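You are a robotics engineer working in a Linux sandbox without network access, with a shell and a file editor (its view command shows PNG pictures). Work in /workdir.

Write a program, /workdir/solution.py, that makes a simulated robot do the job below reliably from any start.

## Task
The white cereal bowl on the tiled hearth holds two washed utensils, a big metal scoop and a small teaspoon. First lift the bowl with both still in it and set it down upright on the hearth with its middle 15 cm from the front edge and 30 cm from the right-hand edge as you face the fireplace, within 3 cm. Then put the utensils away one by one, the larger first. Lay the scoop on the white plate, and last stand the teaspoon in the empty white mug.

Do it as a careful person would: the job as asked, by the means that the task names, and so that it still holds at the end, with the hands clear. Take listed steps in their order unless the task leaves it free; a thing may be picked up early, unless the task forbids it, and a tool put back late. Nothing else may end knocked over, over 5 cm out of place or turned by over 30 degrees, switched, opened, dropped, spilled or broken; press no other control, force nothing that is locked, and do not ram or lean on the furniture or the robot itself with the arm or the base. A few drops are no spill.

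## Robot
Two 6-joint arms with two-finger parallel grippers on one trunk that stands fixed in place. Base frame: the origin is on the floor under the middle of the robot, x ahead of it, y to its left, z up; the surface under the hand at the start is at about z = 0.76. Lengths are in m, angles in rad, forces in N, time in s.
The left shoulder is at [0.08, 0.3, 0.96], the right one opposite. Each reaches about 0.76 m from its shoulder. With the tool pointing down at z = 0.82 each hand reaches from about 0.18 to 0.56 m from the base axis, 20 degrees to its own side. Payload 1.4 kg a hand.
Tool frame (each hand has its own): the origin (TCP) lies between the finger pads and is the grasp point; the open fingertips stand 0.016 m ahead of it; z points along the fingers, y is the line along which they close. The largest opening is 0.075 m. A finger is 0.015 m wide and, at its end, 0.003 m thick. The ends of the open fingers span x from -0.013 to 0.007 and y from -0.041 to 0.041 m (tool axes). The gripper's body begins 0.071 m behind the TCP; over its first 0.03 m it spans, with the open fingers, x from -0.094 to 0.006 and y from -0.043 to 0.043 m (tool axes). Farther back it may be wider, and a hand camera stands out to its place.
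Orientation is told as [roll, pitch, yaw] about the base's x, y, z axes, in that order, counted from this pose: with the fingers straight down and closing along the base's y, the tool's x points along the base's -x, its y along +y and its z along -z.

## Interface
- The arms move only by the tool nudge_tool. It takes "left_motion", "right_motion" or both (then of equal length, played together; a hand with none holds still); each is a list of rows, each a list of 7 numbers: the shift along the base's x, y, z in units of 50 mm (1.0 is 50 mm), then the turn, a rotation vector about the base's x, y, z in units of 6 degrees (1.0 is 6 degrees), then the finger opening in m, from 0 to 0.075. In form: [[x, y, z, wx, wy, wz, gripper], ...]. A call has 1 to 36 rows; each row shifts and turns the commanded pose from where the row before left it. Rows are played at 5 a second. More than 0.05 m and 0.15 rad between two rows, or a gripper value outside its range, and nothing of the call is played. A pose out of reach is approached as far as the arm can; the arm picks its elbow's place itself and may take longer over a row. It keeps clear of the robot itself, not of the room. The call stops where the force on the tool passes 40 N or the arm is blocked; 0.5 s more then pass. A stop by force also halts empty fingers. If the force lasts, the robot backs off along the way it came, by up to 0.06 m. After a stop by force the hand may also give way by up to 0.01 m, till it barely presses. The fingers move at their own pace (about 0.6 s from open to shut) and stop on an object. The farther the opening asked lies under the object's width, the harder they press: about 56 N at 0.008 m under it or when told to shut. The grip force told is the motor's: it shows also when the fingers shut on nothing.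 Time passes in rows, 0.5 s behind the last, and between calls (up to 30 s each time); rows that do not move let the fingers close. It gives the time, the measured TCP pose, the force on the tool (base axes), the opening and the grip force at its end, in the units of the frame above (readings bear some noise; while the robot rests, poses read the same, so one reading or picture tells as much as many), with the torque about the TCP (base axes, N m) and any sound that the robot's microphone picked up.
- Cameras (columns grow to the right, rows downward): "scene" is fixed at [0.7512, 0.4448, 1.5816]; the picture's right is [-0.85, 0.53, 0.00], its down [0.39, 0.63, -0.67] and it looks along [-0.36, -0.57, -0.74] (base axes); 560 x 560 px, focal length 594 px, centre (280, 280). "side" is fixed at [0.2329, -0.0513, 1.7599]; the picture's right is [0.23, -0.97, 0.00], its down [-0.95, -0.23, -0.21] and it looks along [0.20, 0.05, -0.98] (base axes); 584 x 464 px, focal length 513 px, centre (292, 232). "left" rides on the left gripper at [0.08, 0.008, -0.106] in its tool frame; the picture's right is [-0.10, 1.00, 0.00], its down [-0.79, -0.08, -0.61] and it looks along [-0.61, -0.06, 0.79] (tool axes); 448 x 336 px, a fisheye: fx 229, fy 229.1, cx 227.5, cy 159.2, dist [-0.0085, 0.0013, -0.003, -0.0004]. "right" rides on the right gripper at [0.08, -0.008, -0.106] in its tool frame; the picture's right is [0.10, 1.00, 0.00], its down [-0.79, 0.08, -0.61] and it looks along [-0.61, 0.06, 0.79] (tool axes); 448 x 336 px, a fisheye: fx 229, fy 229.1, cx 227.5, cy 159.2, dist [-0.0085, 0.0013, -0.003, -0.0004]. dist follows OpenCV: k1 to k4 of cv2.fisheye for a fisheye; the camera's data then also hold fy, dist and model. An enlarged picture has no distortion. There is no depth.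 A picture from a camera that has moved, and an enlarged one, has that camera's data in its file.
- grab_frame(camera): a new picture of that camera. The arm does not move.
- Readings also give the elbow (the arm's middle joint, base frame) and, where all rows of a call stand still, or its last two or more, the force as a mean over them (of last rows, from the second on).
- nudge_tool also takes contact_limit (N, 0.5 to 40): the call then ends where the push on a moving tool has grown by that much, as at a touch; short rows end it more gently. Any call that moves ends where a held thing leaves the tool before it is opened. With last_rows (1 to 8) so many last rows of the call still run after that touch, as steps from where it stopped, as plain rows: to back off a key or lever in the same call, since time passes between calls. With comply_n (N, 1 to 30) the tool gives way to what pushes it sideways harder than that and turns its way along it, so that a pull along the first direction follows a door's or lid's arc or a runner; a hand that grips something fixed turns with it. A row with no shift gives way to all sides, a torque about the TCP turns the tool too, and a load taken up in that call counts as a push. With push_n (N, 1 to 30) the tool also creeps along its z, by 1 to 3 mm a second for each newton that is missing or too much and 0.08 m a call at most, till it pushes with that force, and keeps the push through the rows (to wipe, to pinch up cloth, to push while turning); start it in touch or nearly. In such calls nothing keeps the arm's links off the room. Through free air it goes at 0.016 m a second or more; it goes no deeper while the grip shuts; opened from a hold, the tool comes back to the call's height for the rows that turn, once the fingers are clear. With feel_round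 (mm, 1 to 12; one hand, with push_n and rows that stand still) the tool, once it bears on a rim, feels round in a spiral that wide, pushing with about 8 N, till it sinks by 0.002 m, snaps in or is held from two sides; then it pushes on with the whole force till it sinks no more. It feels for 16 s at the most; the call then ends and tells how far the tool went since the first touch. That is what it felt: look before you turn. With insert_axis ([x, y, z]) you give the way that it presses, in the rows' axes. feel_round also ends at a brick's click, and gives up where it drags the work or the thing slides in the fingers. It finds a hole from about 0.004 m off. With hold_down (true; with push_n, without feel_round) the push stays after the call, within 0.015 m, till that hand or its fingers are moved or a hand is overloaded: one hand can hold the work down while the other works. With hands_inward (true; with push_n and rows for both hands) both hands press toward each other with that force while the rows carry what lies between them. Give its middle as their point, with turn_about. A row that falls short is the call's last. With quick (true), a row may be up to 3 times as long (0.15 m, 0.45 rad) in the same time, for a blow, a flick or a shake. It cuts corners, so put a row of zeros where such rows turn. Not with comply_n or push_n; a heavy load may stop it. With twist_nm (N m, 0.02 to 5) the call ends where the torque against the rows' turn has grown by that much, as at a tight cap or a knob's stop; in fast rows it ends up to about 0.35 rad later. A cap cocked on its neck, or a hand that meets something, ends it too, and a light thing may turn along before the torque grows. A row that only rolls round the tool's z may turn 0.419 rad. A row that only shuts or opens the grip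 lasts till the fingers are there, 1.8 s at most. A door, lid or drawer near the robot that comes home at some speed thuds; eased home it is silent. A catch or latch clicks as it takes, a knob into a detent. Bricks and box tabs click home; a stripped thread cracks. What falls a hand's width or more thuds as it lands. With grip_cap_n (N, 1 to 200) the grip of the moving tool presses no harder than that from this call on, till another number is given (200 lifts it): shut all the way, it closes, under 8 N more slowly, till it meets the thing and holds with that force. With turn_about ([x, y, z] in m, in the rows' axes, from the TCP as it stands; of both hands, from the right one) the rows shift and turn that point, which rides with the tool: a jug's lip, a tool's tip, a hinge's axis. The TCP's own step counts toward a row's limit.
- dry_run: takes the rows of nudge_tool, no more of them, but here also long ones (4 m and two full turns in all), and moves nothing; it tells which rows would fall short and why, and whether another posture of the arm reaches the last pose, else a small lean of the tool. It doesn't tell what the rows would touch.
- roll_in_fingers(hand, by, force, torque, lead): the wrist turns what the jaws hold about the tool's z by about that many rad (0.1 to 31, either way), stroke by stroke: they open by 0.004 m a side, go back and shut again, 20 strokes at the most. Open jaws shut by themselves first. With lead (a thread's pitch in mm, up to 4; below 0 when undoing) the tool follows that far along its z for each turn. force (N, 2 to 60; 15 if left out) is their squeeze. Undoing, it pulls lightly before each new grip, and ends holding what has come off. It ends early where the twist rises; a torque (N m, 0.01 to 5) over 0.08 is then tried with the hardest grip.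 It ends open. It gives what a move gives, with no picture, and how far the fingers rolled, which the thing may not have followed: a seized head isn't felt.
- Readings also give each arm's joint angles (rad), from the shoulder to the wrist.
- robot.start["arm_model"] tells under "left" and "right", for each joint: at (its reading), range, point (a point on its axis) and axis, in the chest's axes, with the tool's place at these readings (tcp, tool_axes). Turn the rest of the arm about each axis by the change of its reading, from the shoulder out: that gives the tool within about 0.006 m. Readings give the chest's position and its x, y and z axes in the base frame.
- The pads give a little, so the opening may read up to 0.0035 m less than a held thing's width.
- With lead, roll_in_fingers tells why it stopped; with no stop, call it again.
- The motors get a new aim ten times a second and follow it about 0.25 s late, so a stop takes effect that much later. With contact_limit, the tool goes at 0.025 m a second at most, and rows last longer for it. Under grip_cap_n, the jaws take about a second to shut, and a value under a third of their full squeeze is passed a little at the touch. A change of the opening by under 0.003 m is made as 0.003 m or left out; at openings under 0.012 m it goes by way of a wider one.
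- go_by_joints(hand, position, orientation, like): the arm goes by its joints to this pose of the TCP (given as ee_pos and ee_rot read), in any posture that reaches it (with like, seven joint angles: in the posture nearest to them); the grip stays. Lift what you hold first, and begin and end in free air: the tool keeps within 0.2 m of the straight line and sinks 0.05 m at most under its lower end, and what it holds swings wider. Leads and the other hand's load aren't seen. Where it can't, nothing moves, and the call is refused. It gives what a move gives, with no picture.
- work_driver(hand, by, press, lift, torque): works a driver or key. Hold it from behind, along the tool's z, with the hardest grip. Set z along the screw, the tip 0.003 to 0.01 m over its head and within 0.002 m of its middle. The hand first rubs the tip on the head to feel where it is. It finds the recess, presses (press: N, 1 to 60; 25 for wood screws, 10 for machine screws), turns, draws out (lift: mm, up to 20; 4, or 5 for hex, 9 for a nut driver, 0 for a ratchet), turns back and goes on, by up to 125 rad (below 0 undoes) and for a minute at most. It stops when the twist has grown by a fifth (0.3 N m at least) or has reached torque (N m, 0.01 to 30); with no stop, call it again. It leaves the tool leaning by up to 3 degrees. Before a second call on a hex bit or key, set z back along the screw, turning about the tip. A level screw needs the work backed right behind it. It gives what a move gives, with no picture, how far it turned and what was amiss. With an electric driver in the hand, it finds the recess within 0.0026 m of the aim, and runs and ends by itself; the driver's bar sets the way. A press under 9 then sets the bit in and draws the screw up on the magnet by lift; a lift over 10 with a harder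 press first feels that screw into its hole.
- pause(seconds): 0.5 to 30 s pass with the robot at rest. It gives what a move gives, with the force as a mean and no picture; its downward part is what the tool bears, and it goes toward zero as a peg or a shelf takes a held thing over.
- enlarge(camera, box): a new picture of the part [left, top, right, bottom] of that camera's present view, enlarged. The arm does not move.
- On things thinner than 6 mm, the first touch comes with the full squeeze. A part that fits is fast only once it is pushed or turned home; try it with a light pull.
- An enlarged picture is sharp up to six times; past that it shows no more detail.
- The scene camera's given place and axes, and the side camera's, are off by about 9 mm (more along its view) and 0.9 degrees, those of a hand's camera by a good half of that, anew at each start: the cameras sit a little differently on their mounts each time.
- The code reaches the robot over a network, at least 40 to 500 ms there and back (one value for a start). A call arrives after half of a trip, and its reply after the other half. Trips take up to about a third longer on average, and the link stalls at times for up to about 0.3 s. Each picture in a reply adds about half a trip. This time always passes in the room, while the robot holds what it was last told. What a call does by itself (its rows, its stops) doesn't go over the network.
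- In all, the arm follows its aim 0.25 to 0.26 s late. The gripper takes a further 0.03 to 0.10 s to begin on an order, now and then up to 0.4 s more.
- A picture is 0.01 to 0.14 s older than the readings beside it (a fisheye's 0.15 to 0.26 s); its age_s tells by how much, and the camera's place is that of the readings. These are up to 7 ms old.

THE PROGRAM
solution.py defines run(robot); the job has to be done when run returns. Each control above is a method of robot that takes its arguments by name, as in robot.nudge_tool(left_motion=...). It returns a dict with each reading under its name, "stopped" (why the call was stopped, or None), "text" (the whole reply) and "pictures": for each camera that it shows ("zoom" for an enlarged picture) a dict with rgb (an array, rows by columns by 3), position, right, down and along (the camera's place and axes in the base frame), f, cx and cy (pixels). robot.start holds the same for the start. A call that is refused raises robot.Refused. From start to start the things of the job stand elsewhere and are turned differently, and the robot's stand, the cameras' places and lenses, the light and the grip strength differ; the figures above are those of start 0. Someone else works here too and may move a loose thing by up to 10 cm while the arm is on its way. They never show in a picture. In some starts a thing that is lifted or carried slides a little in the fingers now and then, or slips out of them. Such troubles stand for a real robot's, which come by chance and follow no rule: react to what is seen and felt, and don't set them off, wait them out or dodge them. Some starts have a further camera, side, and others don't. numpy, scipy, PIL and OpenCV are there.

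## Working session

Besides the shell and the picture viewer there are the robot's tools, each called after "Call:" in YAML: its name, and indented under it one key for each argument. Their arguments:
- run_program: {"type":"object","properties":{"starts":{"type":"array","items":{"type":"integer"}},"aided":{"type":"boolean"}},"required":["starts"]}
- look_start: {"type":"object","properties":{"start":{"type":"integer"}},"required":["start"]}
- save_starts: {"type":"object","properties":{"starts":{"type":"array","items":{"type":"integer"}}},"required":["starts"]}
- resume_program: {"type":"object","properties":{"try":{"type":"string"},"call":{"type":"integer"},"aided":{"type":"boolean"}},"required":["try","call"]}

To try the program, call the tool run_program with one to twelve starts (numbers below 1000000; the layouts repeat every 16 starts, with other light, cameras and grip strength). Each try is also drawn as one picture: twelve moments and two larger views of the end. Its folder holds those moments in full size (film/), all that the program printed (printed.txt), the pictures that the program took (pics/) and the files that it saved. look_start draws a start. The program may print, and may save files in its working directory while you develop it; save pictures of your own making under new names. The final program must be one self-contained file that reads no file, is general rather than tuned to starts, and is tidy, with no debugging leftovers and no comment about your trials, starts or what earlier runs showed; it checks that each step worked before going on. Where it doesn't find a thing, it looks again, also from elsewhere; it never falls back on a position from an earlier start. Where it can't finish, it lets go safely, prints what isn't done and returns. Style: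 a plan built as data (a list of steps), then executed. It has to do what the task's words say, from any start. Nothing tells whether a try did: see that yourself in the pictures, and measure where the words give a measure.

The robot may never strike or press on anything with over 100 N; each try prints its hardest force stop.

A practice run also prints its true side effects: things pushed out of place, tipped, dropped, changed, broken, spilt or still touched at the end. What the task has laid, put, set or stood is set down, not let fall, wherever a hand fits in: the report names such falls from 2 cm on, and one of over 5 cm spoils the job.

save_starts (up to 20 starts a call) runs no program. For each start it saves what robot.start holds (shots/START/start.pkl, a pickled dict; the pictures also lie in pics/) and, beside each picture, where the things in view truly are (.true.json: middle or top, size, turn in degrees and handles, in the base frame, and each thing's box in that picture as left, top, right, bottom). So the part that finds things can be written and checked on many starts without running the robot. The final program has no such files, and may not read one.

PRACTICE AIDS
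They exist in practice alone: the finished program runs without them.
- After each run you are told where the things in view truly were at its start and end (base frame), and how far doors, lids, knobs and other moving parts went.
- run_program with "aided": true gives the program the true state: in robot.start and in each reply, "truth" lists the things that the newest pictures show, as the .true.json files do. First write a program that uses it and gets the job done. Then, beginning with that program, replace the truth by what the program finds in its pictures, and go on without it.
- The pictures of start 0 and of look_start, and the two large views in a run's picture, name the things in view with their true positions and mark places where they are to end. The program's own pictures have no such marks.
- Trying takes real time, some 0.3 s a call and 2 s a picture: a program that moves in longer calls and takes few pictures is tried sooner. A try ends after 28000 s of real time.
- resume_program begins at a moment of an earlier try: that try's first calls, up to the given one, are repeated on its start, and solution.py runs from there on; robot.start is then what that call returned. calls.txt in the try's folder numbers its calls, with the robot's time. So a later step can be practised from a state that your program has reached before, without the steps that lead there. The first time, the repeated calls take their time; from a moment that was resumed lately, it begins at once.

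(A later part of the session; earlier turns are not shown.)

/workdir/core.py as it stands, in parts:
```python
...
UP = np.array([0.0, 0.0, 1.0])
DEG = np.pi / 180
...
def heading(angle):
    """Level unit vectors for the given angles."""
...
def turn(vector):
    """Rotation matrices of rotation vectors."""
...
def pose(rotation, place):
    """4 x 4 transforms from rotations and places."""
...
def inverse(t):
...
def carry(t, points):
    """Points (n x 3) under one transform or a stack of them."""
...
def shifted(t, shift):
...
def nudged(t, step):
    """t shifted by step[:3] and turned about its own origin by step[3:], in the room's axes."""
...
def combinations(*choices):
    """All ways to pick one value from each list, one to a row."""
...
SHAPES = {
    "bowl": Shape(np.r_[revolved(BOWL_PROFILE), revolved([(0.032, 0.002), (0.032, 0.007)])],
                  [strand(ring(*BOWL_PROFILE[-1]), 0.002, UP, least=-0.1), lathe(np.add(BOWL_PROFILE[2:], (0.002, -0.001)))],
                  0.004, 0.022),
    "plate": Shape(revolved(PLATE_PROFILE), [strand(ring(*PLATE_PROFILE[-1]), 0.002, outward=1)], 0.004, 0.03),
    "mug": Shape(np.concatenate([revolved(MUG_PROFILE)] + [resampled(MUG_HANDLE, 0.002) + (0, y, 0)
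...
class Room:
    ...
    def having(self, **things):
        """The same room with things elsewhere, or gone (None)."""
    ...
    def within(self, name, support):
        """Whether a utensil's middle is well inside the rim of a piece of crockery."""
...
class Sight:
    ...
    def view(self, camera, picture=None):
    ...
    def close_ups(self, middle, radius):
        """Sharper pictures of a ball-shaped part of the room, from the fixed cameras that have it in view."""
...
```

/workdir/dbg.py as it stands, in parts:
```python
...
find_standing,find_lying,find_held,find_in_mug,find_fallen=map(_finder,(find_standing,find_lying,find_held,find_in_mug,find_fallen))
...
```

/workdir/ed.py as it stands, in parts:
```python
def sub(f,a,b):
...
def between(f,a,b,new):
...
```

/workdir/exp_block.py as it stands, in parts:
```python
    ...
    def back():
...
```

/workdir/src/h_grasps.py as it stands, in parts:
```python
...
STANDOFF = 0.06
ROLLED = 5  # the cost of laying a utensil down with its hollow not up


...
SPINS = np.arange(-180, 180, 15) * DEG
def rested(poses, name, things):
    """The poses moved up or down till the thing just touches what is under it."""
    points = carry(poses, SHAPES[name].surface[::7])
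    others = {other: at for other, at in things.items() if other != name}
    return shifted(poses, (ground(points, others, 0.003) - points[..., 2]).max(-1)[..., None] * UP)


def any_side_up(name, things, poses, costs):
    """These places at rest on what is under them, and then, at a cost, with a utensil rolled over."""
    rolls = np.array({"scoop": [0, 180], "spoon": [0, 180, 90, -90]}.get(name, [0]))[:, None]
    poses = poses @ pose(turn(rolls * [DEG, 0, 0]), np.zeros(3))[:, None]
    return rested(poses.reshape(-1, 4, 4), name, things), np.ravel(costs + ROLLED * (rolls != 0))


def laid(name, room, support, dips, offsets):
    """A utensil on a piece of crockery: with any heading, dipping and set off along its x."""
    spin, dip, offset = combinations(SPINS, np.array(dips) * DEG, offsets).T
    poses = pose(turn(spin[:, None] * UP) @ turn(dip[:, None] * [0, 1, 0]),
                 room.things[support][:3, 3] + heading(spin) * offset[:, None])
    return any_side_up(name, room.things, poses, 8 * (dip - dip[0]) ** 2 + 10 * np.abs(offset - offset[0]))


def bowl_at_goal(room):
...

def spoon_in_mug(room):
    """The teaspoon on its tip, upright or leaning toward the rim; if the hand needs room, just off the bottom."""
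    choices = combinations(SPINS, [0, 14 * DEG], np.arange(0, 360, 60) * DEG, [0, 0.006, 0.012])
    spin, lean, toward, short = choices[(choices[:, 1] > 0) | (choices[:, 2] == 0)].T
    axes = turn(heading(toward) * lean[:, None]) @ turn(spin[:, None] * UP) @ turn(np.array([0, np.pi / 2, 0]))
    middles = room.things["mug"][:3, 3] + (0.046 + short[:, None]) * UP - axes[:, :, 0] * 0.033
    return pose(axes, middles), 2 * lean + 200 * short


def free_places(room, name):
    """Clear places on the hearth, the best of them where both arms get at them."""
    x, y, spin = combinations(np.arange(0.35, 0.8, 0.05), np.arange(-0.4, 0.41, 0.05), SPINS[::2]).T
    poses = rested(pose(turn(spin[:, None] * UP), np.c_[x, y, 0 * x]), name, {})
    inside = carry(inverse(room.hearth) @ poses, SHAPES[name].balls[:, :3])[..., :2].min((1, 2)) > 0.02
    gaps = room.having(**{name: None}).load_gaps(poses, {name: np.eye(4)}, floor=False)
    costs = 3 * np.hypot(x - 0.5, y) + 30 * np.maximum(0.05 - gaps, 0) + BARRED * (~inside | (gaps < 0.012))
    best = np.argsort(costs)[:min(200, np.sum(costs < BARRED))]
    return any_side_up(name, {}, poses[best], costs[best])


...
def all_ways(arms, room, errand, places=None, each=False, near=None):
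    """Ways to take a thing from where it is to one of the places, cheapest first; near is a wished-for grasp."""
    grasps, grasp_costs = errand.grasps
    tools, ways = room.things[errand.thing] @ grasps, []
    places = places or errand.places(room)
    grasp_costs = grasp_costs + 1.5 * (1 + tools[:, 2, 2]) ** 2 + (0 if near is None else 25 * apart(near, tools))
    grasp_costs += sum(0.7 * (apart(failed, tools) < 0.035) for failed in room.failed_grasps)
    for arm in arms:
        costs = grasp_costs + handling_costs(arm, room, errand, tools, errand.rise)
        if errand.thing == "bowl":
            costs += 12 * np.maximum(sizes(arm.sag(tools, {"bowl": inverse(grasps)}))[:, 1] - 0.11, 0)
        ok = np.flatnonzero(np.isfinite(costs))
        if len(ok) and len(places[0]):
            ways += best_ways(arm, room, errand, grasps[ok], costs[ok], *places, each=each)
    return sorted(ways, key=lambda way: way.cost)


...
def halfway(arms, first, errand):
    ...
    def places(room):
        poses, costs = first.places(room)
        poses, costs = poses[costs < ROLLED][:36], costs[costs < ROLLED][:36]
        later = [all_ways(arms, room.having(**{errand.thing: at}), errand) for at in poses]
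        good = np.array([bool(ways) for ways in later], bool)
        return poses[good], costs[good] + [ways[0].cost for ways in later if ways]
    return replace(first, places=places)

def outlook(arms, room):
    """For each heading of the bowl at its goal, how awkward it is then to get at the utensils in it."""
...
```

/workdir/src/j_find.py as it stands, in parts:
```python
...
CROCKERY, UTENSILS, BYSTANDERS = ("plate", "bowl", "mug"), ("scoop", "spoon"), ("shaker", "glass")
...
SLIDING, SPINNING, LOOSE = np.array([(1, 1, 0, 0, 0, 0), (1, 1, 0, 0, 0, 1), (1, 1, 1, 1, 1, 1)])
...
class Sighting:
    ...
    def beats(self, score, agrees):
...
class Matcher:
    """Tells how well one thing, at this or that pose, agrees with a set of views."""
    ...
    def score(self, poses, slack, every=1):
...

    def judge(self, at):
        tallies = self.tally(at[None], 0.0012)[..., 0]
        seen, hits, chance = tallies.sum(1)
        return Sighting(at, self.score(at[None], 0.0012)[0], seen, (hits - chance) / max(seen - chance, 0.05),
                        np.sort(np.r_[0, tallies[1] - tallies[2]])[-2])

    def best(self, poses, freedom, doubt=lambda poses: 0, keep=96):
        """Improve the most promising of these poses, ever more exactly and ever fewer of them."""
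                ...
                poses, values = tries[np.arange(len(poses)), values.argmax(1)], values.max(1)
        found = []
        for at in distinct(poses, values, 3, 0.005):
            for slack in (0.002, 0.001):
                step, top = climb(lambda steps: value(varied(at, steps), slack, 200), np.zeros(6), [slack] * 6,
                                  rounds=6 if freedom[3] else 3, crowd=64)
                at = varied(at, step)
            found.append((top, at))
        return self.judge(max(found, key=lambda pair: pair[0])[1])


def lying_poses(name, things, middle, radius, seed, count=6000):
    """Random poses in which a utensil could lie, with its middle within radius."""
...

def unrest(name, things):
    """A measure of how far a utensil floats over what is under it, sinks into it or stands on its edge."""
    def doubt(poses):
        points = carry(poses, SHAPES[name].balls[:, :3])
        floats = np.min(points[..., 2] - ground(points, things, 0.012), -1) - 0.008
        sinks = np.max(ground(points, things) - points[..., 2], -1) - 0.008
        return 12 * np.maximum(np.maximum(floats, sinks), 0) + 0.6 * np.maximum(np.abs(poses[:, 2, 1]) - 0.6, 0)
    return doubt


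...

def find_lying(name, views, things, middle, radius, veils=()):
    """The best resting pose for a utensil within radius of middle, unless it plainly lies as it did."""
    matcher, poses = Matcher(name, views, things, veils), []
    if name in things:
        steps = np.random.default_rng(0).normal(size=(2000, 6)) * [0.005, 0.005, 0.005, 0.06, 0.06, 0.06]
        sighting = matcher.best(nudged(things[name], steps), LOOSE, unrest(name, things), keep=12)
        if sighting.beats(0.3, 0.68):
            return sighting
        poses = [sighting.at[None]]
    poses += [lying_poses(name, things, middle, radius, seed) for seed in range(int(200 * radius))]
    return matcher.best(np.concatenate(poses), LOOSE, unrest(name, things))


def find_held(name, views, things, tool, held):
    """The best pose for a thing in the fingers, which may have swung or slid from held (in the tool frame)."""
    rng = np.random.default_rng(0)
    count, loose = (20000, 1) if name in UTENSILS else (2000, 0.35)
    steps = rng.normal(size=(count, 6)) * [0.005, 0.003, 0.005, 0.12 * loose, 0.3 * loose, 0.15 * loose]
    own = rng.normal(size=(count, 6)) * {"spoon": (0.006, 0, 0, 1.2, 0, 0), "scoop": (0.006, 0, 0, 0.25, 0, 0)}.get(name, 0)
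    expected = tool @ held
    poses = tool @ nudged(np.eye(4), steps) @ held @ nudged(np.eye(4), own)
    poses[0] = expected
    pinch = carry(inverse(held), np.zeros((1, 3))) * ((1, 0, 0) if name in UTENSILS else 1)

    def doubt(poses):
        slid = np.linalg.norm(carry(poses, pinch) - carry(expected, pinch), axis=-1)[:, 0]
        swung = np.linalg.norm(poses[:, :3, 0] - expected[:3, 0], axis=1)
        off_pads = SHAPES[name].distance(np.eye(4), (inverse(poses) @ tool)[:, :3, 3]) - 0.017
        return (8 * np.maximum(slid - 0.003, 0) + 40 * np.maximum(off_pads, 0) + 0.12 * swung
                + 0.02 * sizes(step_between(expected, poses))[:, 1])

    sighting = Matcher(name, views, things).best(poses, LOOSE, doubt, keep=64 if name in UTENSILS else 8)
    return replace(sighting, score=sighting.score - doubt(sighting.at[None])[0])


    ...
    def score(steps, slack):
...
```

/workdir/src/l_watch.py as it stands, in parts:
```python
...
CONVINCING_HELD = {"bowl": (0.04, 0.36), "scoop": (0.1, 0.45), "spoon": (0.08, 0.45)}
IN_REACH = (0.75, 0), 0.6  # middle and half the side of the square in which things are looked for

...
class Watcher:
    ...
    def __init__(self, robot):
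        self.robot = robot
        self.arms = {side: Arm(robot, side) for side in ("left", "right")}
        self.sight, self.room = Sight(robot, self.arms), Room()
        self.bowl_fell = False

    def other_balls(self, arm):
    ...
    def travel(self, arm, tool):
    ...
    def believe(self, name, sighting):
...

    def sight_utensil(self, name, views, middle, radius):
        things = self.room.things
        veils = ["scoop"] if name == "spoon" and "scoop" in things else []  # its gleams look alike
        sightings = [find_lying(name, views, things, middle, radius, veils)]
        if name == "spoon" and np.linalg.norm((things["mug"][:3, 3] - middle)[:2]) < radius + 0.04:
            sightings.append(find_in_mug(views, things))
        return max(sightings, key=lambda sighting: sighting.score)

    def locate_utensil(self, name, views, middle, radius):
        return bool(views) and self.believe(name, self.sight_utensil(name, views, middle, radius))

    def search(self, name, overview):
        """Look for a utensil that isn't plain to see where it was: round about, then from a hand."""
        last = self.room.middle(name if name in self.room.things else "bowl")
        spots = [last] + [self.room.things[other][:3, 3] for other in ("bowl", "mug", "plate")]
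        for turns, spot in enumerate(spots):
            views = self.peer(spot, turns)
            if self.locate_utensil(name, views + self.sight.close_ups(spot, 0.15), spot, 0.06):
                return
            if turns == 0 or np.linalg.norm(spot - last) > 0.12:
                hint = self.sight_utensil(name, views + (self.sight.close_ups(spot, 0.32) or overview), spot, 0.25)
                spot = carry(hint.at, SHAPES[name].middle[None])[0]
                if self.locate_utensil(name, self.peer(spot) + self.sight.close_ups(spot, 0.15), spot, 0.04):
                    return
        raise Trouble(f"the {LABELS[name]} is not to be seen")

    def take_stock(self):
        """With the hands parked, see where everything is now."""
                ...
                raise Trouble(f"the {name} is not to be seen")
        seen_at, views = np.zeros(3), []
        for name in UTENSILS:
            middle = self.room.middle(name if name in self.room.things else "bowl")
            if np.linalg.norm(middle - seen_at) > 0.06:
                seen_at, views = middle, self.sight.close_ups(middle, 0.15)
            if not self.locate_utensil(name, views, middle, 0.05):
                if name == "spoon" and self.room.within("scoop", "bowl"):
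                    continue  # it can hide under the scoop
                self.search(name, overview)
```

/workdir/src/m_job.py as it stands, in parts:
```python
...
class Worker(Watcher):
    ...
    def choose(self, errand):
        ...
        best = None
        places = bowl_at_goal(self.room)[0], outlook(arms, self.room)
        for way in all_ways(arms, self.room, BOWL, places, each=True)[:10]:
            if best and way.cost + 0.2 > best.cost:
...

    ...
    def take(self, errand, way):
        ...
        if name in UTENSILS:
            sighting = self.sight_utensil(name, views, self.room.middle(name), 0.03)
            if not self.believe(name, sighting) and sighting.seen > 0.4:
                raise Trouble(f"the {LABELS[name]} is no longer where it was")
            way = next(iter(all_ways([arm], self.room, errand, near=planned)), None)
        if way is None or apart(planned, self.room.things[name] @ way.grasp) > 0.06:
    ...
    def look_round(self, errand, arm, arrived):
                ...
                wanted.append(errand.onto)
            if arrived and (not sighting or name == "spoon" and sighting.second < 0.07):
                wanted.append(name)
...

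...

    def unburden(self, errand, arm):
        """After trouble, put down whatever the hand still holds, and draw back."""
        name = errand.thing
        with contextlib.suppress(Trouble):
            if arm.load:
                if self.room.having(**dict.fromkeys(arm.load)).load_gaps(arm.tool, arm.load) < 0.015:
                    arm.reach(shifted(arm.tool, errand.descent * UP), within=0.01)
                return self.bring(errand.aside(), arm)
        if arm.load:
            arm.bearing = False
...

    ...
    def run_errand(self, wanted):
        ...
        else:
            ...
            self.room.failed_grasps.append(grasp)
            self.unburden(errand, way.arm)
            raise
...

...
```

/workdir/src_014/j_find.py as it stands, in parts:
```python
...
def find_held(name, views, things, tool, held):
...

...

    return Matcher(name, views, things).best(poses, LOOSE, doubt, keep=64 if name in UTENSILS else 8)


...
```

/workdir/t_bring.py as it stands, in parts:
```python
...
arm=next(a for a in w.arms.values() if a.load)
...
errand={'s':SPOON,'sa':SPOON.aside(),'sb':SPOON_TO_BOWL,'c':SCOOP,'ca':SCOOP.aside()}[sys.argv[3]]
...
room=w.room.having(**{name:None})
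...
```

View /workdir/v/a.png

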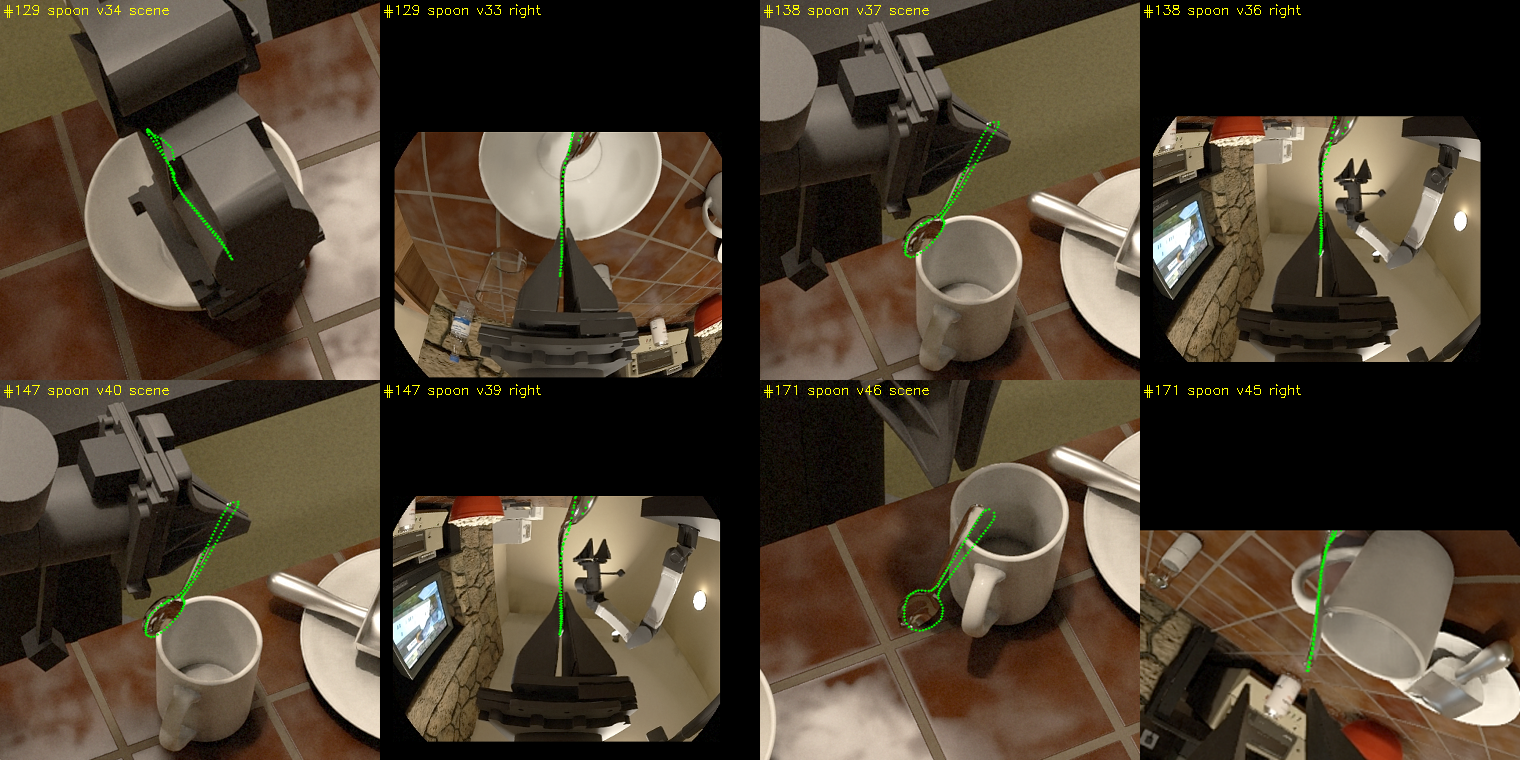

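```bash
cd /workdir && cat > /tmp/e.py <<'EOF'
from ed import *
sub('h_grasps.py','''ROLLED = 5  # the cost of laying a utensil down with its hollow not up
''','''UPSIDE_DOWN = 5  # the cost of laying a utensil down on its hollow
MAKESHIFT = 10  # the cost of a place that is kept back for a thing that has shifted in the fingers
''')
between('h_grasps.py','def any_side_up(','def laid(','''def any_side_up(name, things, poses, costs):
    """These places at rest on what is under them; for a utensil also rolled over, or a little short of rest."""
    rolls = {"scoop": [0, 15, -15, 30, -30, 150, -150, 180], "spoon": range(-135, 181, 45)}.get(name, [0])
    roll, short = combinations(rolls, [0, 0.011] if name in UTENSILS else [0]).T[..., None]
    poses = rested(poses @ pose(turn(roll * [DEG, 0, 0]), np.zeros(3))[:, None], name, things)
    costs = costs + UPSIDE_DOWN * np.abs(roll) / 180 + MAKESHIFT * ((roll % 180 > 0) | (short > 0)) + 300 * short
    return shifted(poses, short[..., None] * UP).reshape(-1, 4, 4), costs.ravel()


''')
between('h_grasps.py','def spoon_in_mug(room):','def free_places','''def spoon_in_mug(room):
    """The teaspoon on its tip, upright or leaning toward the rim; if the hand needs room, just off the bottom."""
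    choices = combinations(SPINS, np.array([0, 14, 23, 31]) * DEG, SPINS[::3], [0, 0.006, 0.012])
    spin, lean, toward, short = choices[(choices[:, 1] > 0) | (choices[:, 2] == SPINS[0])].T
    axes = turn(heading(toward) * lean[:, None]) @ turn(spin[:, None] * UP) @ turn(np.array([0, np.pi / 2, 0]))
    tips = room.things["mug"][:3, 3] + axes[:, :, 0] * [0.043, 0.043, 0] + (0.009 + short[:, None]) * UP
    costs = 2 * lean + 200 * short + MAKESHIFT * ((lean > 15 * DEG) | (short > 0)) + 20 * np.maximum(lean - 0.3, 0)
    return pose(axes, tips - 0.07 * axes[:, :, 0]), costs


''')
sub('h_grasps.py','''    places = places or errand.places(room)
''','''    places, place_costs = places or errand.places(room)
    places = places[place_costs < MAKESHIFT], place_costs[place_costs < MAKESHIFT]
''')
sub('h_grasps.py','''        poses, costs = poses[costs < ROLLED][:36], costs[costs < ROLLED][:36]
        later = [all_ways(arms, room.having(**{errand.thing: at}), errand) for at in poses]
        good = np.array([bool(ways) for ways in later], bool)
        return poses[good], costs[good] + [ways[0].cost for ways in later if ways]
''','''        later = np.full(len(costs), MAKESHIFT, float)
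        for k in np.argsort(costs)[:min(36, np.sum(costs < UPSIDE_DOWN))]:
            ways = all_ways(arms, room.having(**{errand.thing: poses[k]}), errand)
            later[k] = min(ways[0].cost, UPSIDE_DOWN) if ways else MAKESHIFT
        return poses, costs + later
''')
sub('h_grasps.py','''    points = carry(poses, SHAPES[name].surface[::7])
''','''    surface = SHAPES[name].surface
    points = carry(poses, surface[::len(surface) // 400 + 1])
''')
sub('m_job.py','''        places = bowl_at_goal(self.room)[0], outlook(arms, self.room)
''','''        later = outlook(arms, self.room)
        places = bowl_at_goal(self.room)[0], np.minimum(later - later.min(), MAKESHIFT - 1)
''')
# put back where it came from
sub('m_job.py','''    def unburden(self, errand, arm):
        """After trouble, put down whatever the hand still holds, and draw back."""''','''    def unburden(self, errand, arm, grasp):
        """After trouble, put down whatever the hand still holds, at worst where it was taken, and draw back."""''')
sub('m_job.py','''        if arm.load:
            arm.bearing = False
            down''','''        if arm.load:
            with contextlib.suppress(Trouble):
                self.travel(arm, shifted(grasp, errand.rise * UP))
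            arm.bearing = False
            down''')
sub('m_job.py','self.unburden(errand, way.arm)','self.unburden(errand, way.arm, grasp)')
sub('m_job.py','''            sighting = self.sight_utensil(name, views, self.room.middle(name), 0.03)
''','''            sighting = self.sight_utensil(name, views, self.room.middle(name), 0.03)
            if sighting.second < SECOND_VIEW:
                sighting = self.sight_utensil(name, views + self.witnesses[name], self.room.middle(name), 0.03)
''')
sub('m_job.py','name == "spoon" and sighting.second < 0.07','name == "spoon" and sighting.second < SECOND_VIEW')
sub('l_watch.py','IN_REACH =','SECOND_VIEW = 0.09  # one view doesn\'t tell how far off a thing is: another has to bear out this much of it\nIN_REACH =')
sub('l_watch.py','''        self.bowl_fell = False
''','''        self.bowl_fell, self.witnesses = False, {name: [] for name in UTENSILS}
''')
between('l_watch.py','    def sight_utensil(','    def search(','''    def sight_utensil(self, name, views, middle, radius):
        things = self.room.things
        sightings = [find_lying(name, views, things, middle, radius, self.room.hearth)]
        if name == "spoon" and np.linalg.norm((things["mug"][:3, 3] - middle)[:2]) < radius + 0.04:
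            sightings.append(find_in_mug(views, things))
        return max(sightings, key=lambda sighting: sighting.score)

    def locate_utensil(self, name, views, middle, radius, second=0.0):
        """Bring a utensil's pose up to date. True if it was found, and borne out so far by a second view."""
        sighting = self.sight_utensil(name, views, middle, radius) if views else None
        if not sighting or sighting.second < second or not self.believe(name, sighting):
            return False
        self.witnesses[name] = views
        return True

''')
s=open('/workdir/src/l_watch.py').read()
i=s.index('        seen_at, views = np.zeros(3), []')
s=s[:i]+'''        seen_at, views = np.zeros(3), []
        for name in UTENSILS:
            middle = self.room.middle(name if name in self.room.things else "bowl")
            if np.linalg.norm(middle - seen_at) > 0.06:
                seen_at, views = middle, self.sight.close_ups(middle, 0.15)
            is_next = self.room.within("scoop", "plate") == (name == "spoon")
            found = self.locate_utensil(name, views, middle, 0.05, SECOND_VIEW * is_next)
            if not found and not (name == "spoon" and self.room.within("scoop", "bowl")):  # it can hide there
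                self.search(name, overview)
'''
open('/workdir/src/l_watch.py','w').write(s)
sub('j_find.py','''def unrest(name, things):
    """A measure of how far a utensil floats over what is under it, sinks into it or stands on its edge."""''','''def unrest(name, things, hearth):
    """A measure of how far a utensil floats over what is under it, sinks into it or stands on edge or end.

    One that seems to lie on the very edge of the hearth is likely to be that edge.
    """''')
sub('j_find.py','''        return 12 * np.maximum(np.maximum(floats, sinks), 0) + 0.6 * np.maximum(np.abs(poses[:, 2, 1]) - 0.6, 0)
''','''        outside = 0 if hearth is None else 0.035 - carry(inverse(hearth), points.mean(1))[:, :2].min(1)
        steep = np.maximum(np.abs(poses[:, 2, :2]) - [0.66, 0.6], 0) @ [2, 0.6]
        return 12 * np.maximum(np.maximum(floats, sinks), 0) + 20 * np.maximum(outside, 0) + steep
''')
between('j_find.py','def find_lying(','def find_held(','''def find_lying(name, views, things, middle, radius, hearth):
    """The best resting pose for a utensil within radius of middle, unless it plainly lies as it did."""
    veils = ["scoop"] if name == "spoon" and "scoop" in things else []  # its gleams look like a teaspoon
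    matcher, doubt, poses = Matcher(name, views, things, veils), unrest(name, things, hearth), []
    if name in things:
        steps = np.random.default_rng(0).normal(size=(2000, 6)) * [0.005, 0.005, 0.005, 0.06, 0.06, 0.06]
        sighting = matcher.best(nudged(things[name], steps), LOOSE, doubt, keep=12)
        if sighting.beats(0.3, 0.68):
            return sighting
        poses = [sighting.at[None]]
    poses += [lying_poses(name, things, middle, radius, seed) for seed in range(int(200 * radius))]
    return matcher.best(np.concatenate(poses), LOOSE, doubt)


''')
sub('j_find.py','''        return self.judge(max(found, key=lambda pair: pair[0])[1])
''','''        at = max(found, key=lambda pair: pair[0])[1]
        return self.judge(at, np.sum(doubt(at[None])))
''')
sub('j_find.py','''    def judge(self, at):''','''    def judge(self, at, doubt):''')
sub('j_find.py','''        return Sighting(at, self.score(at[None], 0.0012)[0], seen, (hits - chance) / max(seen - chance, 0.05),
                        np.sort(np.r_[0, tallies[1] - tallies[2]])[-2])''','''        return Sighting(at, self.score(at[None], 0.0012)[0] - doubt, seen, (hits - chance) / max(seen - chance, 0.05),
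                        np.sort(np.r_[0, tallies[1] - tallies[2]])[-2])''')
sub('j_find.py','''    sighting = Matcher(name, views, things).best(poses, LOOSE, doubt, keep=64 if name in UTENSILS else 8)
    return replace(sighting, score=sighting.score - doubt(sighting.at[None])[0])
''','''    return Matcher(name, views, things).best(poses, LOOSE, doubt, keep=64 if name in UTENSILS else 8)
''')
EOF
PYTHONPATH=/workdir python /tmp/e.py && python build.py dbg.py; export OMP_NUM_THREADS=1; for a in "034_start30 138 s" "034_start30 138 sa" "034_start31 111 sb" "034_start31 111 sa" "034_start23 97 c" "034_start23 97 ca" "027_start9 136 s" "027_start3 166 sa"; do echo "== $a" $(python t_bring.py $a | sed -n '2p;$p'); done; cat t_re.py
```

```text
== 034_start30 138 s n 1800 z ok 1080 margin>0 154 0.0
== 034_start30 138 sa n 3200 z ok 2000 margin>0 241 inf
== 034_start31 111 sb n 384 z ok 240 margin>0 70 0.2002532005310058
== 034_start31 111 sa n 3200 z ok 2000 margin>0 247 0.17913555408401463
== 034_start23 97 c n 2304 z ok 1440 margin>0 146 0.0
== 034_start23 97 ca n 3200 z ok 2000 margin>0 26 0.3401031661033631
== 027_start9 136 s n 1800 z ok 1104 margin>0 226 0.0
== 027_start3 166 sa n 3200 z ok 2000 margin>0 336 0.0
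"""t_re.py RUN [fn] [name]: redo the logged sightings with the present code"""
from dev import *; import core; from core import *; import sys,time
NAMES=dict(bowl='cereal bowl',scoop='popcorn scoop',spoon='teaspoon',mug='mug',plate='side plate',glass='tumbler',shaker='salt shaker')
def err(name,at,e):
    W=e['W']; t=e['truth'].get(NAMES[name])
    if W is None or t is None: return ''
    c=carry(W,np.array([t['centre']]))[0]; m=carry(at,SHAPES[name].middle[None])[0]
    yaw=wrapped(np.arctan2(at[1,0],at[0,0])-np.arctan2(W[1,0],W[0,0])-t['yaw']*DEG)/DEG
    return '(%.0f %.0f %.0f)'%tuple((m-c)*1000)+(f' yaw{yaw:.0f} up{at[2,2]:.2f}' if name in ('scoop','spoon') else '')
def redo(L,e,nosid=False):
    fn=getattr(core,e['tag']); vs=[v for v in L.views(e) if not(nosid and v.camera=='side')]
    return fn(*(() if e['tag']=='find_in_mug' else (e['name'],)),vs,e['things'],*e['args'])
if __name__=='__main__':
    fn,name=sys.argv[1:3]
    for run in sys.argv[3:]:
        run,_,ks=run.partition(':'); L=Log(run)
        for k,e in enumerate(L.log):
            if e['tag'].startswith('find_') and fn in e['tag'] and name in e['name'] and (not ks or str(k) in ks.split(',')):
                t=time.time(); r=redo(L,e); 
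                print(run,k,e['tag'][5:],e['name'],'was %.2f %.2f %.2f'%e['result'],err(e['name'],e['at'],e),'| now %.2f %.2f %.2f'%(r.score,r.seen,r.agrees),err(e['name'],r.at,e),f'{time.time()-t:.1f}s',flush=True)
```

```bash
cd /workdir && ls && wc -l src/*.py solution.py && ls runs | tail -20
```

```text
build.py
core.py
dbg.py
dev.py
ed.py
exp.py
exp1.py
exp2.py
exp3.py
exp3_body.py
exp4.py
exp4_body.py
exp_block.py
exp_body.py
exp_grasp.py
exp_resume.py
hand_loc.pkl
lg.sh
mont.py
pics
runs
scoopfit.pkl
shapeviews.pkl
shots
show.py
solution.py
src
src_014
src_030
start0
t_balls.py
t_balls2.py
t_bring.py
t_cal.py
t_choose.py
t_clut.py
t_edge.py
t_fall.py
t_far.py
t_feas.py
t_find.py
t_find2.py
t_fing.py
t_fing2.py
t_fit.py
t_glass.py
t_grid.py
t_h2.py
t_hand.py
t_hearth.py
t_kin.py
t_lag.py
t_lag2.py
t_list.py
t_mem.py
t_mk.py
t_model.py
t_out.py
t_plan.py
t_pose.py
t_prof.py
t_q.py
t_re.py
t_routes.py
t_sagopt.py
t_salt.py
t_shape.py
t_shape2.py
t_show.py
t_sight.py
t_stat.py
t_stiff.py
t_sv.py
t_v.py
t_veil.py
t_w.py
t_x.py
v
   221 src/a_geom.py
   120 src/b_tiles.py
   167 src/c_shapes.py
    84 src/d_kin.py
    57 src/e_body.py
   216 src/f_arm.py
   144 src/g_room.py
   261 src/h_grasps.py
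    95 src/i_sight.py
   304 src/j_find.py
    61 src/k_hearth.py
   204 src/l_watch.py
   286 src/m_job.py
  2350 solution.py
  4570 total
027_start9
028_start17
029_start17
030_start17
031_start13
031_start17
031_start2
031_start5
031_start7
031_start9
032_start17
033_start17
034_start16
034_start21
034_start23
034_start27
034_start28
034_start30
034_start31
034_start35
```

```bash
cd /workdir && cat src/m_job.py
```

```text
# ----------------------------------------------------------------------------- handling

class Worker(Watcher):
    """Runs errands: takes a thing, carries it and sets it down, looking before and after each move."""

    def __init__(self, robot):
        super().__init__(robot)
        self.bowl_set_down = self.bowl_carried = False

    def choose(self, errand):
        """The best way to run an errand, or None. The bowl is turned so that its utensils can be reached later."""
        arms = self.arms.values()
        if errand is not BOWL:
            return min(all_ways(arms, self.room, errand), key=lambda way: way.cost, default=None)
        best = None
        later = outlook(arms, self.room)
        places = bowl_at_goal(self.room)[0], np.minimum(later - later.min(), MAKESHIFT - 1)
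        for way in all_ways(arms, self.room, BOWL, places, each=True)[:10]:
            if best and way.cost + 0.2 > best.cost:
                break
            start = self.room.things["bowl"] @ way.grasp
            ends = shifted(np.array([start, way.place @ way.grasp]), BOWL.rise * UP)
            way.cost += self.route(way.arm, *ends, self.load_of(BOWL, start))[1]
            best = min(best or way, way, key=lambda way: way.cost)
        return best

    def load_of(self, errand, tool):
        riders = [name for name in errand.riders if self.room.within(name, errand.thing)]
        return {name: inverse(tool) @ self.room.things[name] for name in [errand.thing] + riders}

    def note_load(self, arm):
        self.room = self.room.having(**{name: arm.tool @ held for name, held in arm.load.items()})

    def look_close(self, arm, middle):
        """Pictures of a place from the fixed cameras and from the hand, which is set right by them."""
        hand = self.sight.view(arm.side)
        if not hand.placed:
            camera = place_on_things(hand, self.room.having(**dict.fromkeys(arm.load)).things)
            if camera is not None:
                hand.pose = camera
                arm.correct(camera)
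        return self.sight.close_ups(middle, 0.15) + [hand]

    def take(self, errand, way):
        """Go to the thing, see that it is still there, close the fingers on it and lift it."""
        arm, name = way.arm, errand.thing
        planned = self.room.things[name] @ way.grasp
        arm.opening = errand.opening
        self.travel(arm, backed_off(planned, STANDOFF))
        views, bowl = self.look_close(arm, self.room.middle(name)), self.room.middle("bowl")
        if name == "bowl" or self.room.within(name, "bowl"):
            if self.locate_crockery("bowl", views) is False or np.linalg.norm(self.room.middle("bowl") - bowl) > 0.012:
                raise Trouble("the bowl is no longer where it was")
        if name in UTENSILS:
            sighting = self.sight_utensil(name, views, self.room.middle(name), 0.03)
            if sighting.second < SECOND_VIEW:
                sighting = self.sight_utensil(name, views + self.witnesses[name], self.room.middle(name), 0.03)
            if not self.believe(name, sighting) and sighting.seen > 0.4:
                raise Trouble(f"the {LABELS[name]} is no longer where it was")
            way = next(iter(all_ways([arm], self.room, errand, near=planned)), None)
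        if way is None or apart(planned, self.room.things[name] @ way.grasp) > 0.06:
            raise Trouble(f"the {LABELS[name]} lies otherwise than it seemed to")
        grasp = self.room.things[name] @ way.grasp
        grasp = shifted(grasp, -0.002 * UP * (grasp[2, 3] < LEVEL + 0.02))  # let the tips touch the tiles
        stop = arm.reach(backed_off(grasp, STANDOFF - 0.02), within=0.004) or arm.reach(grasp, within=0.002)
        if stop or arm.miss(grasp) > 0.012:
            raise Trouble(stop or f"the fingers don't get to the {LABELS[name]}")
        arm.set_fingers(*np.arange(0.028, -0.001, -0.004).clip(0))
        if arm.width < errand.thinnest:
            raise Trouble(f"the fingers missed the {LABELS[name]}")
        start = arm.tool
        arm.hold(self.load_of(errand, start))
        stop = arm.lift(errand.rise)
        self.check_grip(errand, arm)
        if arm.width < errand.thinnest or arm.tool[2, 3] < start[2, 3] + errand.rise / 2:
            arm.hold({})
            arm.follow(line(arm.tool, start), GENTLE)
            raise Trouble(stop or f"the {LABELS[name]} doesn't come up with the fingers")
        return way

    def check_grip(self, errand, arm):
        if arm.dropped or arm.width < errand.thinnest / 3:
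            self.drop_load(arm, errand.thing)
            self.bowl_fell |= errand.thing == "bowl"
            raise Trouble(f"the {LABELS[errand.thing]} is out of the fingers")

    def drop_load(self, arm, name):
        """The hand is empty: reckon that the thing lies under it, till it is seen again."""
        self.note_load(arm)
        at = self.room.things[name]
        at = pose(turn(np.arctan2(at[1, 0], at[0, 0]) * UP), at[:3, 3]) if name == "bowl" else at
        errand = replace(BOWL, thing=name, riders=tuple(arm.load))
        self.room = after_errand(self.room, errand, rested(at, name, self.room.things))
        arm.hold({})

    def sight_load(self, errand, arm, views):
        """See how the thing sits in the fingers. Returns the sighting, if it can be believed."""
        name = errand.thing
        self.note_load(arm)
        sighting = find_held(name, views, self.room.things, arm.tool, arm.load[name])
        if not sighting.beats(*CONVINCING_HELD[name]):
            return None
        self.room = after_errand(self.room, replace(errand, riders=tuple(arm.load)), sighting.at)
        arm.load = {name: inverse(arm.tool) @ self.room.things[name] for name in arm.load}
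        return sighting

    def look_round(self, errand, arm, arrived):
        """See how the load is held and where the crockery stands; in doubt, the other hand looks too.

        Returns what stays in doubt. Once arrived, it takes more to be sure of the load and of its place.
        """
        name, before = errand.thing, self.room.middle(errand.thing)
        self.check_grip(errand, arm)
        self.note_load(arm)
        views, overview = self.look_close(arm, self.room.middle(name)), self.sight.overview()
        for turns in range(4):
            sighting = self.sight_load(errand, arm, views)
            unfelt = arm.width < 0.004 and name in UTENSILS  # shut fingers don't tell whether they hold it
            if unfelt and not sighting and not turns:
                lying = self.sight_utensil(name, views + self.sight.close_ups(before, 0.15), before, 0.06)
                if lying.beats(0.3, 0.6):
                    arm.hold({})
                    self.believe(name, lying)
                    raise Trouble(f"the {LABELS[name]} is out of the fingers")
            found = {other: self.locate_crockery(other, views + overview)
                     for other in sorted(self.room.things.keys() - {name, *UTENSILS})}
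            missed = [other for other in CROCKERY if found.get(other) is False]
            if unfelt and not sighting:
                missed.append(name)
            wanted = missed.copy()
            if arrived and not found.get(errand.onto, True):
                wanted.append(errand.onto)
            if arrived and (not sighting or name == "spoon" and sighting.second < SECOND_VIEW):
                wanted.append(name)
            if not wanted or turns == 3:
                return missed
            views += self.peer(self.room.middle(wanted[0]), turns)

    def bring(self, errand, arm, wished=None):
        """Carry what the hand holds to the errand's place, if may be with the tool as wished, and set it down."""
        name, taken = errand.thing, inverse(arm.load[errand.thing])
        for _ in range(5):
            arrived = wished is not None and arm.miss(shifted(wished, errand.descent * UP)) < 0.04
            missed = self.look_round(errand, arm, arrived)
            if missed and errand.onto:
                raise Trouble(f"the {LABELS[missed[0]]} is not to be seen")
            # A bowl that has drooped in the fingers rights itself again as it is set down.
            grasps = line(inverse(arm.load[name]), taken, 3)[:3 if name == "bowl" else 1]
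            places, costs = errand.places(self.room.having(**dict.fromkeys(arm.load)))
            if wished is not None:
                costs = costs + (60 if name == "bowl" else 25) * apart(wished, places @ grasps[0])
            held = replace(errand, riders=tuple(arm.load), roomy=0.0)
            ways = best_ways(arm, self.room, held, grasps, np.arange(len(grasps)), places, costs)
            if not ways:
                raise Trouble(f"the {LABELS[name]} can't be put down as it is held")
            wished = ways[0].place @ ways[0].grasp
            above = shifted(wished, errand.descent * UP)
            if arrived and arm.miss(above) < 0.03:
                return self.set_down(errand, arm, wished)
            self.travel(arm, above)
        raise Trouble(f"the {LABELS[name]} doesn't get to its place")

    def set_down(self, errand, arm, tool):
        """Lower the load till it rests, hand its weight over, let go and draw back."""
        stop = arm.reach(shifted(tool, 0.85 * errand.descent * UP), within=0.004)
        stop = stop or arm.reach(shifted(tool, 0.002 * UP), within=0.003)
        self.check_grip(errand, arm)
        if arm.miss(tool) > 0.018:
            raise Trouble(stop or f"the {LABELS[errand.thing]} doesn't get down")
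        arm.bearing = False
        arm.follow(line(arm.tool, tool), GENTLE)
        self.let_go(errand, arm)

    def let_go(self, errand, arm):
        self.note_load(arm)
        if "bowl" in arm.load:
            self.drop_load(arm, "bowl")
        arm.hold({})
        arm.set_fingers(*np.minimum(arm.width + np.array([0.004, 0.008, 1]), errand.opening))
        arm.follow(line(arm.tool, backed_off(arm.tool, STANDOFF)), STEADY)

    def unburden(self, errand, arm, grasp):
        """After trouble, put down whatever the hand still holds, at worst where it was taken, and draw back."""
        name = errand.thing
        with contextlib.suppress(Trouble):
            if arm.load:
                if self.room.having(**dict.fromkeys(arm.load)).load_gaps(arm.tool, arm.load) < 0.015:
                    arm.reach(shifted(arm.tool, errand.descent * UP), within=0.01)
                return self.bring(errand.aside(), arm)
        if arm.load:
            with contextlib.suppress(Trouble):
                self.travel(arm, shifted(grasp, errand.rise * UP))
            arm.bearing = False
            down = rested(arm.tool @ arm.load[name], name, self.room.things) @ inverse(arm.load[name])
            arm.follow(line(arm.tool, down), GENTLE)
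        self.let_go(errand, arm)

    def detours(self, errand):
        """What can be done first where no grasp suits both ends of an errand: the thing is laid down handier."""
        if errand is BOWL:
            return [BOWL.aside()]
        arms = self.arms.values()
        detours = [halfway(arms, errand.aside(), errand)]
        if errand.thing == "scoop":
            detours.append(replace(detours[0], grasps=wall_grasps(), opening=0.026, thinnest=-1))
        elif errand is SPOON:
            detours.insert(0, halfway(arms, SPOON_TO_BOWL, errand))
        return detours + ([BOWL] if self.room.within(errand.thing, "bowl") else [])

    def run_errand(self, wanted):
        for errand in [wanted] + self.detours(wanted):
            way = self.choose(errand)
            if way:
                break
        else:
            raise Trouble(f"neither hand can take the {LABELS[wanted.thing]}")
        grasp = self.room.things[errand.thing] @ way.grasp
        try:
            way = self.take(errand, way)
            self.bring(errand, way.arm, way.place @ way.grasp)
            self.bowl_set_down = errand is BOWL
            self.bowl_fell &= errand.thing != "bowl"
        except (Trouble, self.robot.Refused):
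            self.room.failed_grasps.append(grasp)
            self.unburden(errand, way.arm, grasp)
            raise
        finally:
            if not way.arm.load:
                self.park(way.arm)

    def review(self):
        """See how things stand. The bowl counts as carried once it was set down with both utensils in it."""
        if self.room.hearth is None:
            self.survey()
        self.take_stock()
        self.bowl_carried |= self.bowl_set_down and all(self.holds(name, "bowl") for name in UTENSILS)
        self.bowl_set_down = False

    def holds(self, name, support):
        return self.room.within(name, support) if name in self.room.things else support == "bowl"

    def bowl_is_placed(self):
        off = carry(inverse(self.room.hearth), self.room.middle("bowl")[None])[0] - GOAL
        return self.bowl_carried and np.hypot(*off[:2]) < 0.02


# ----------------------------------------------------------------------------- the plan

@dataclass
class Step:
    words: str
    errand: Errand
    is_done: Callable


PLAN = [
    Step("have the bowl upright", BOWL.aside(), lambda worker: worker.room.things["bowl"][2, 2] > 0.93),
    Step("have the teaspoon in the bowl", SPOON_TO_BOWL,
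         lambda worker: worker.bowl_carried or worker.holds("spoon", "bowl")),
    Step("have the scoop in the bowl", SCOOP_TO_BOWL,
         lambda worker: worker.bowl_carried or worker.holds("scoop", "bowl")),
    Step("set the bowl down at its place", BOWL, Worker.bowl_is_placed),
    Step("lay the scoop on the plate", SCOOP, lambda worker: worker.holds("scoop", "plate")),
    Step("stand the teaspoon in the mug", SPOON, lambda worker: worker.holds("spoon", "mug")),
]
MOST_ROUNDS, MOST_TROUBLES_IN_A_ROW = 14, 5


def run(robot):
    """Look, do the first step that isn't done, and so on till all are."""
    worker, left, troubles = Worker(robot), PLAN, 0
    for rounds in range(MOST_ROUNDS + 1):
        try:
            worker.review()
            left = [step for step in PLAN if not step.is_done(worker)]
            if not left or rounds == MOST_ROUNDS:
                break
            worker.run_errand(left[0].errand)
            troubles = 0
        except (Trouble, robot.Refused) as trouble:
            print(f"Trouble: {trouble}.")
            troubles += 1
            if troubles == MOST_TROUBLES_IN_A_ROW:
                break
    print("Not done: " + "; ".join(step.words for step in left) + "." if left else "All done.")
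```

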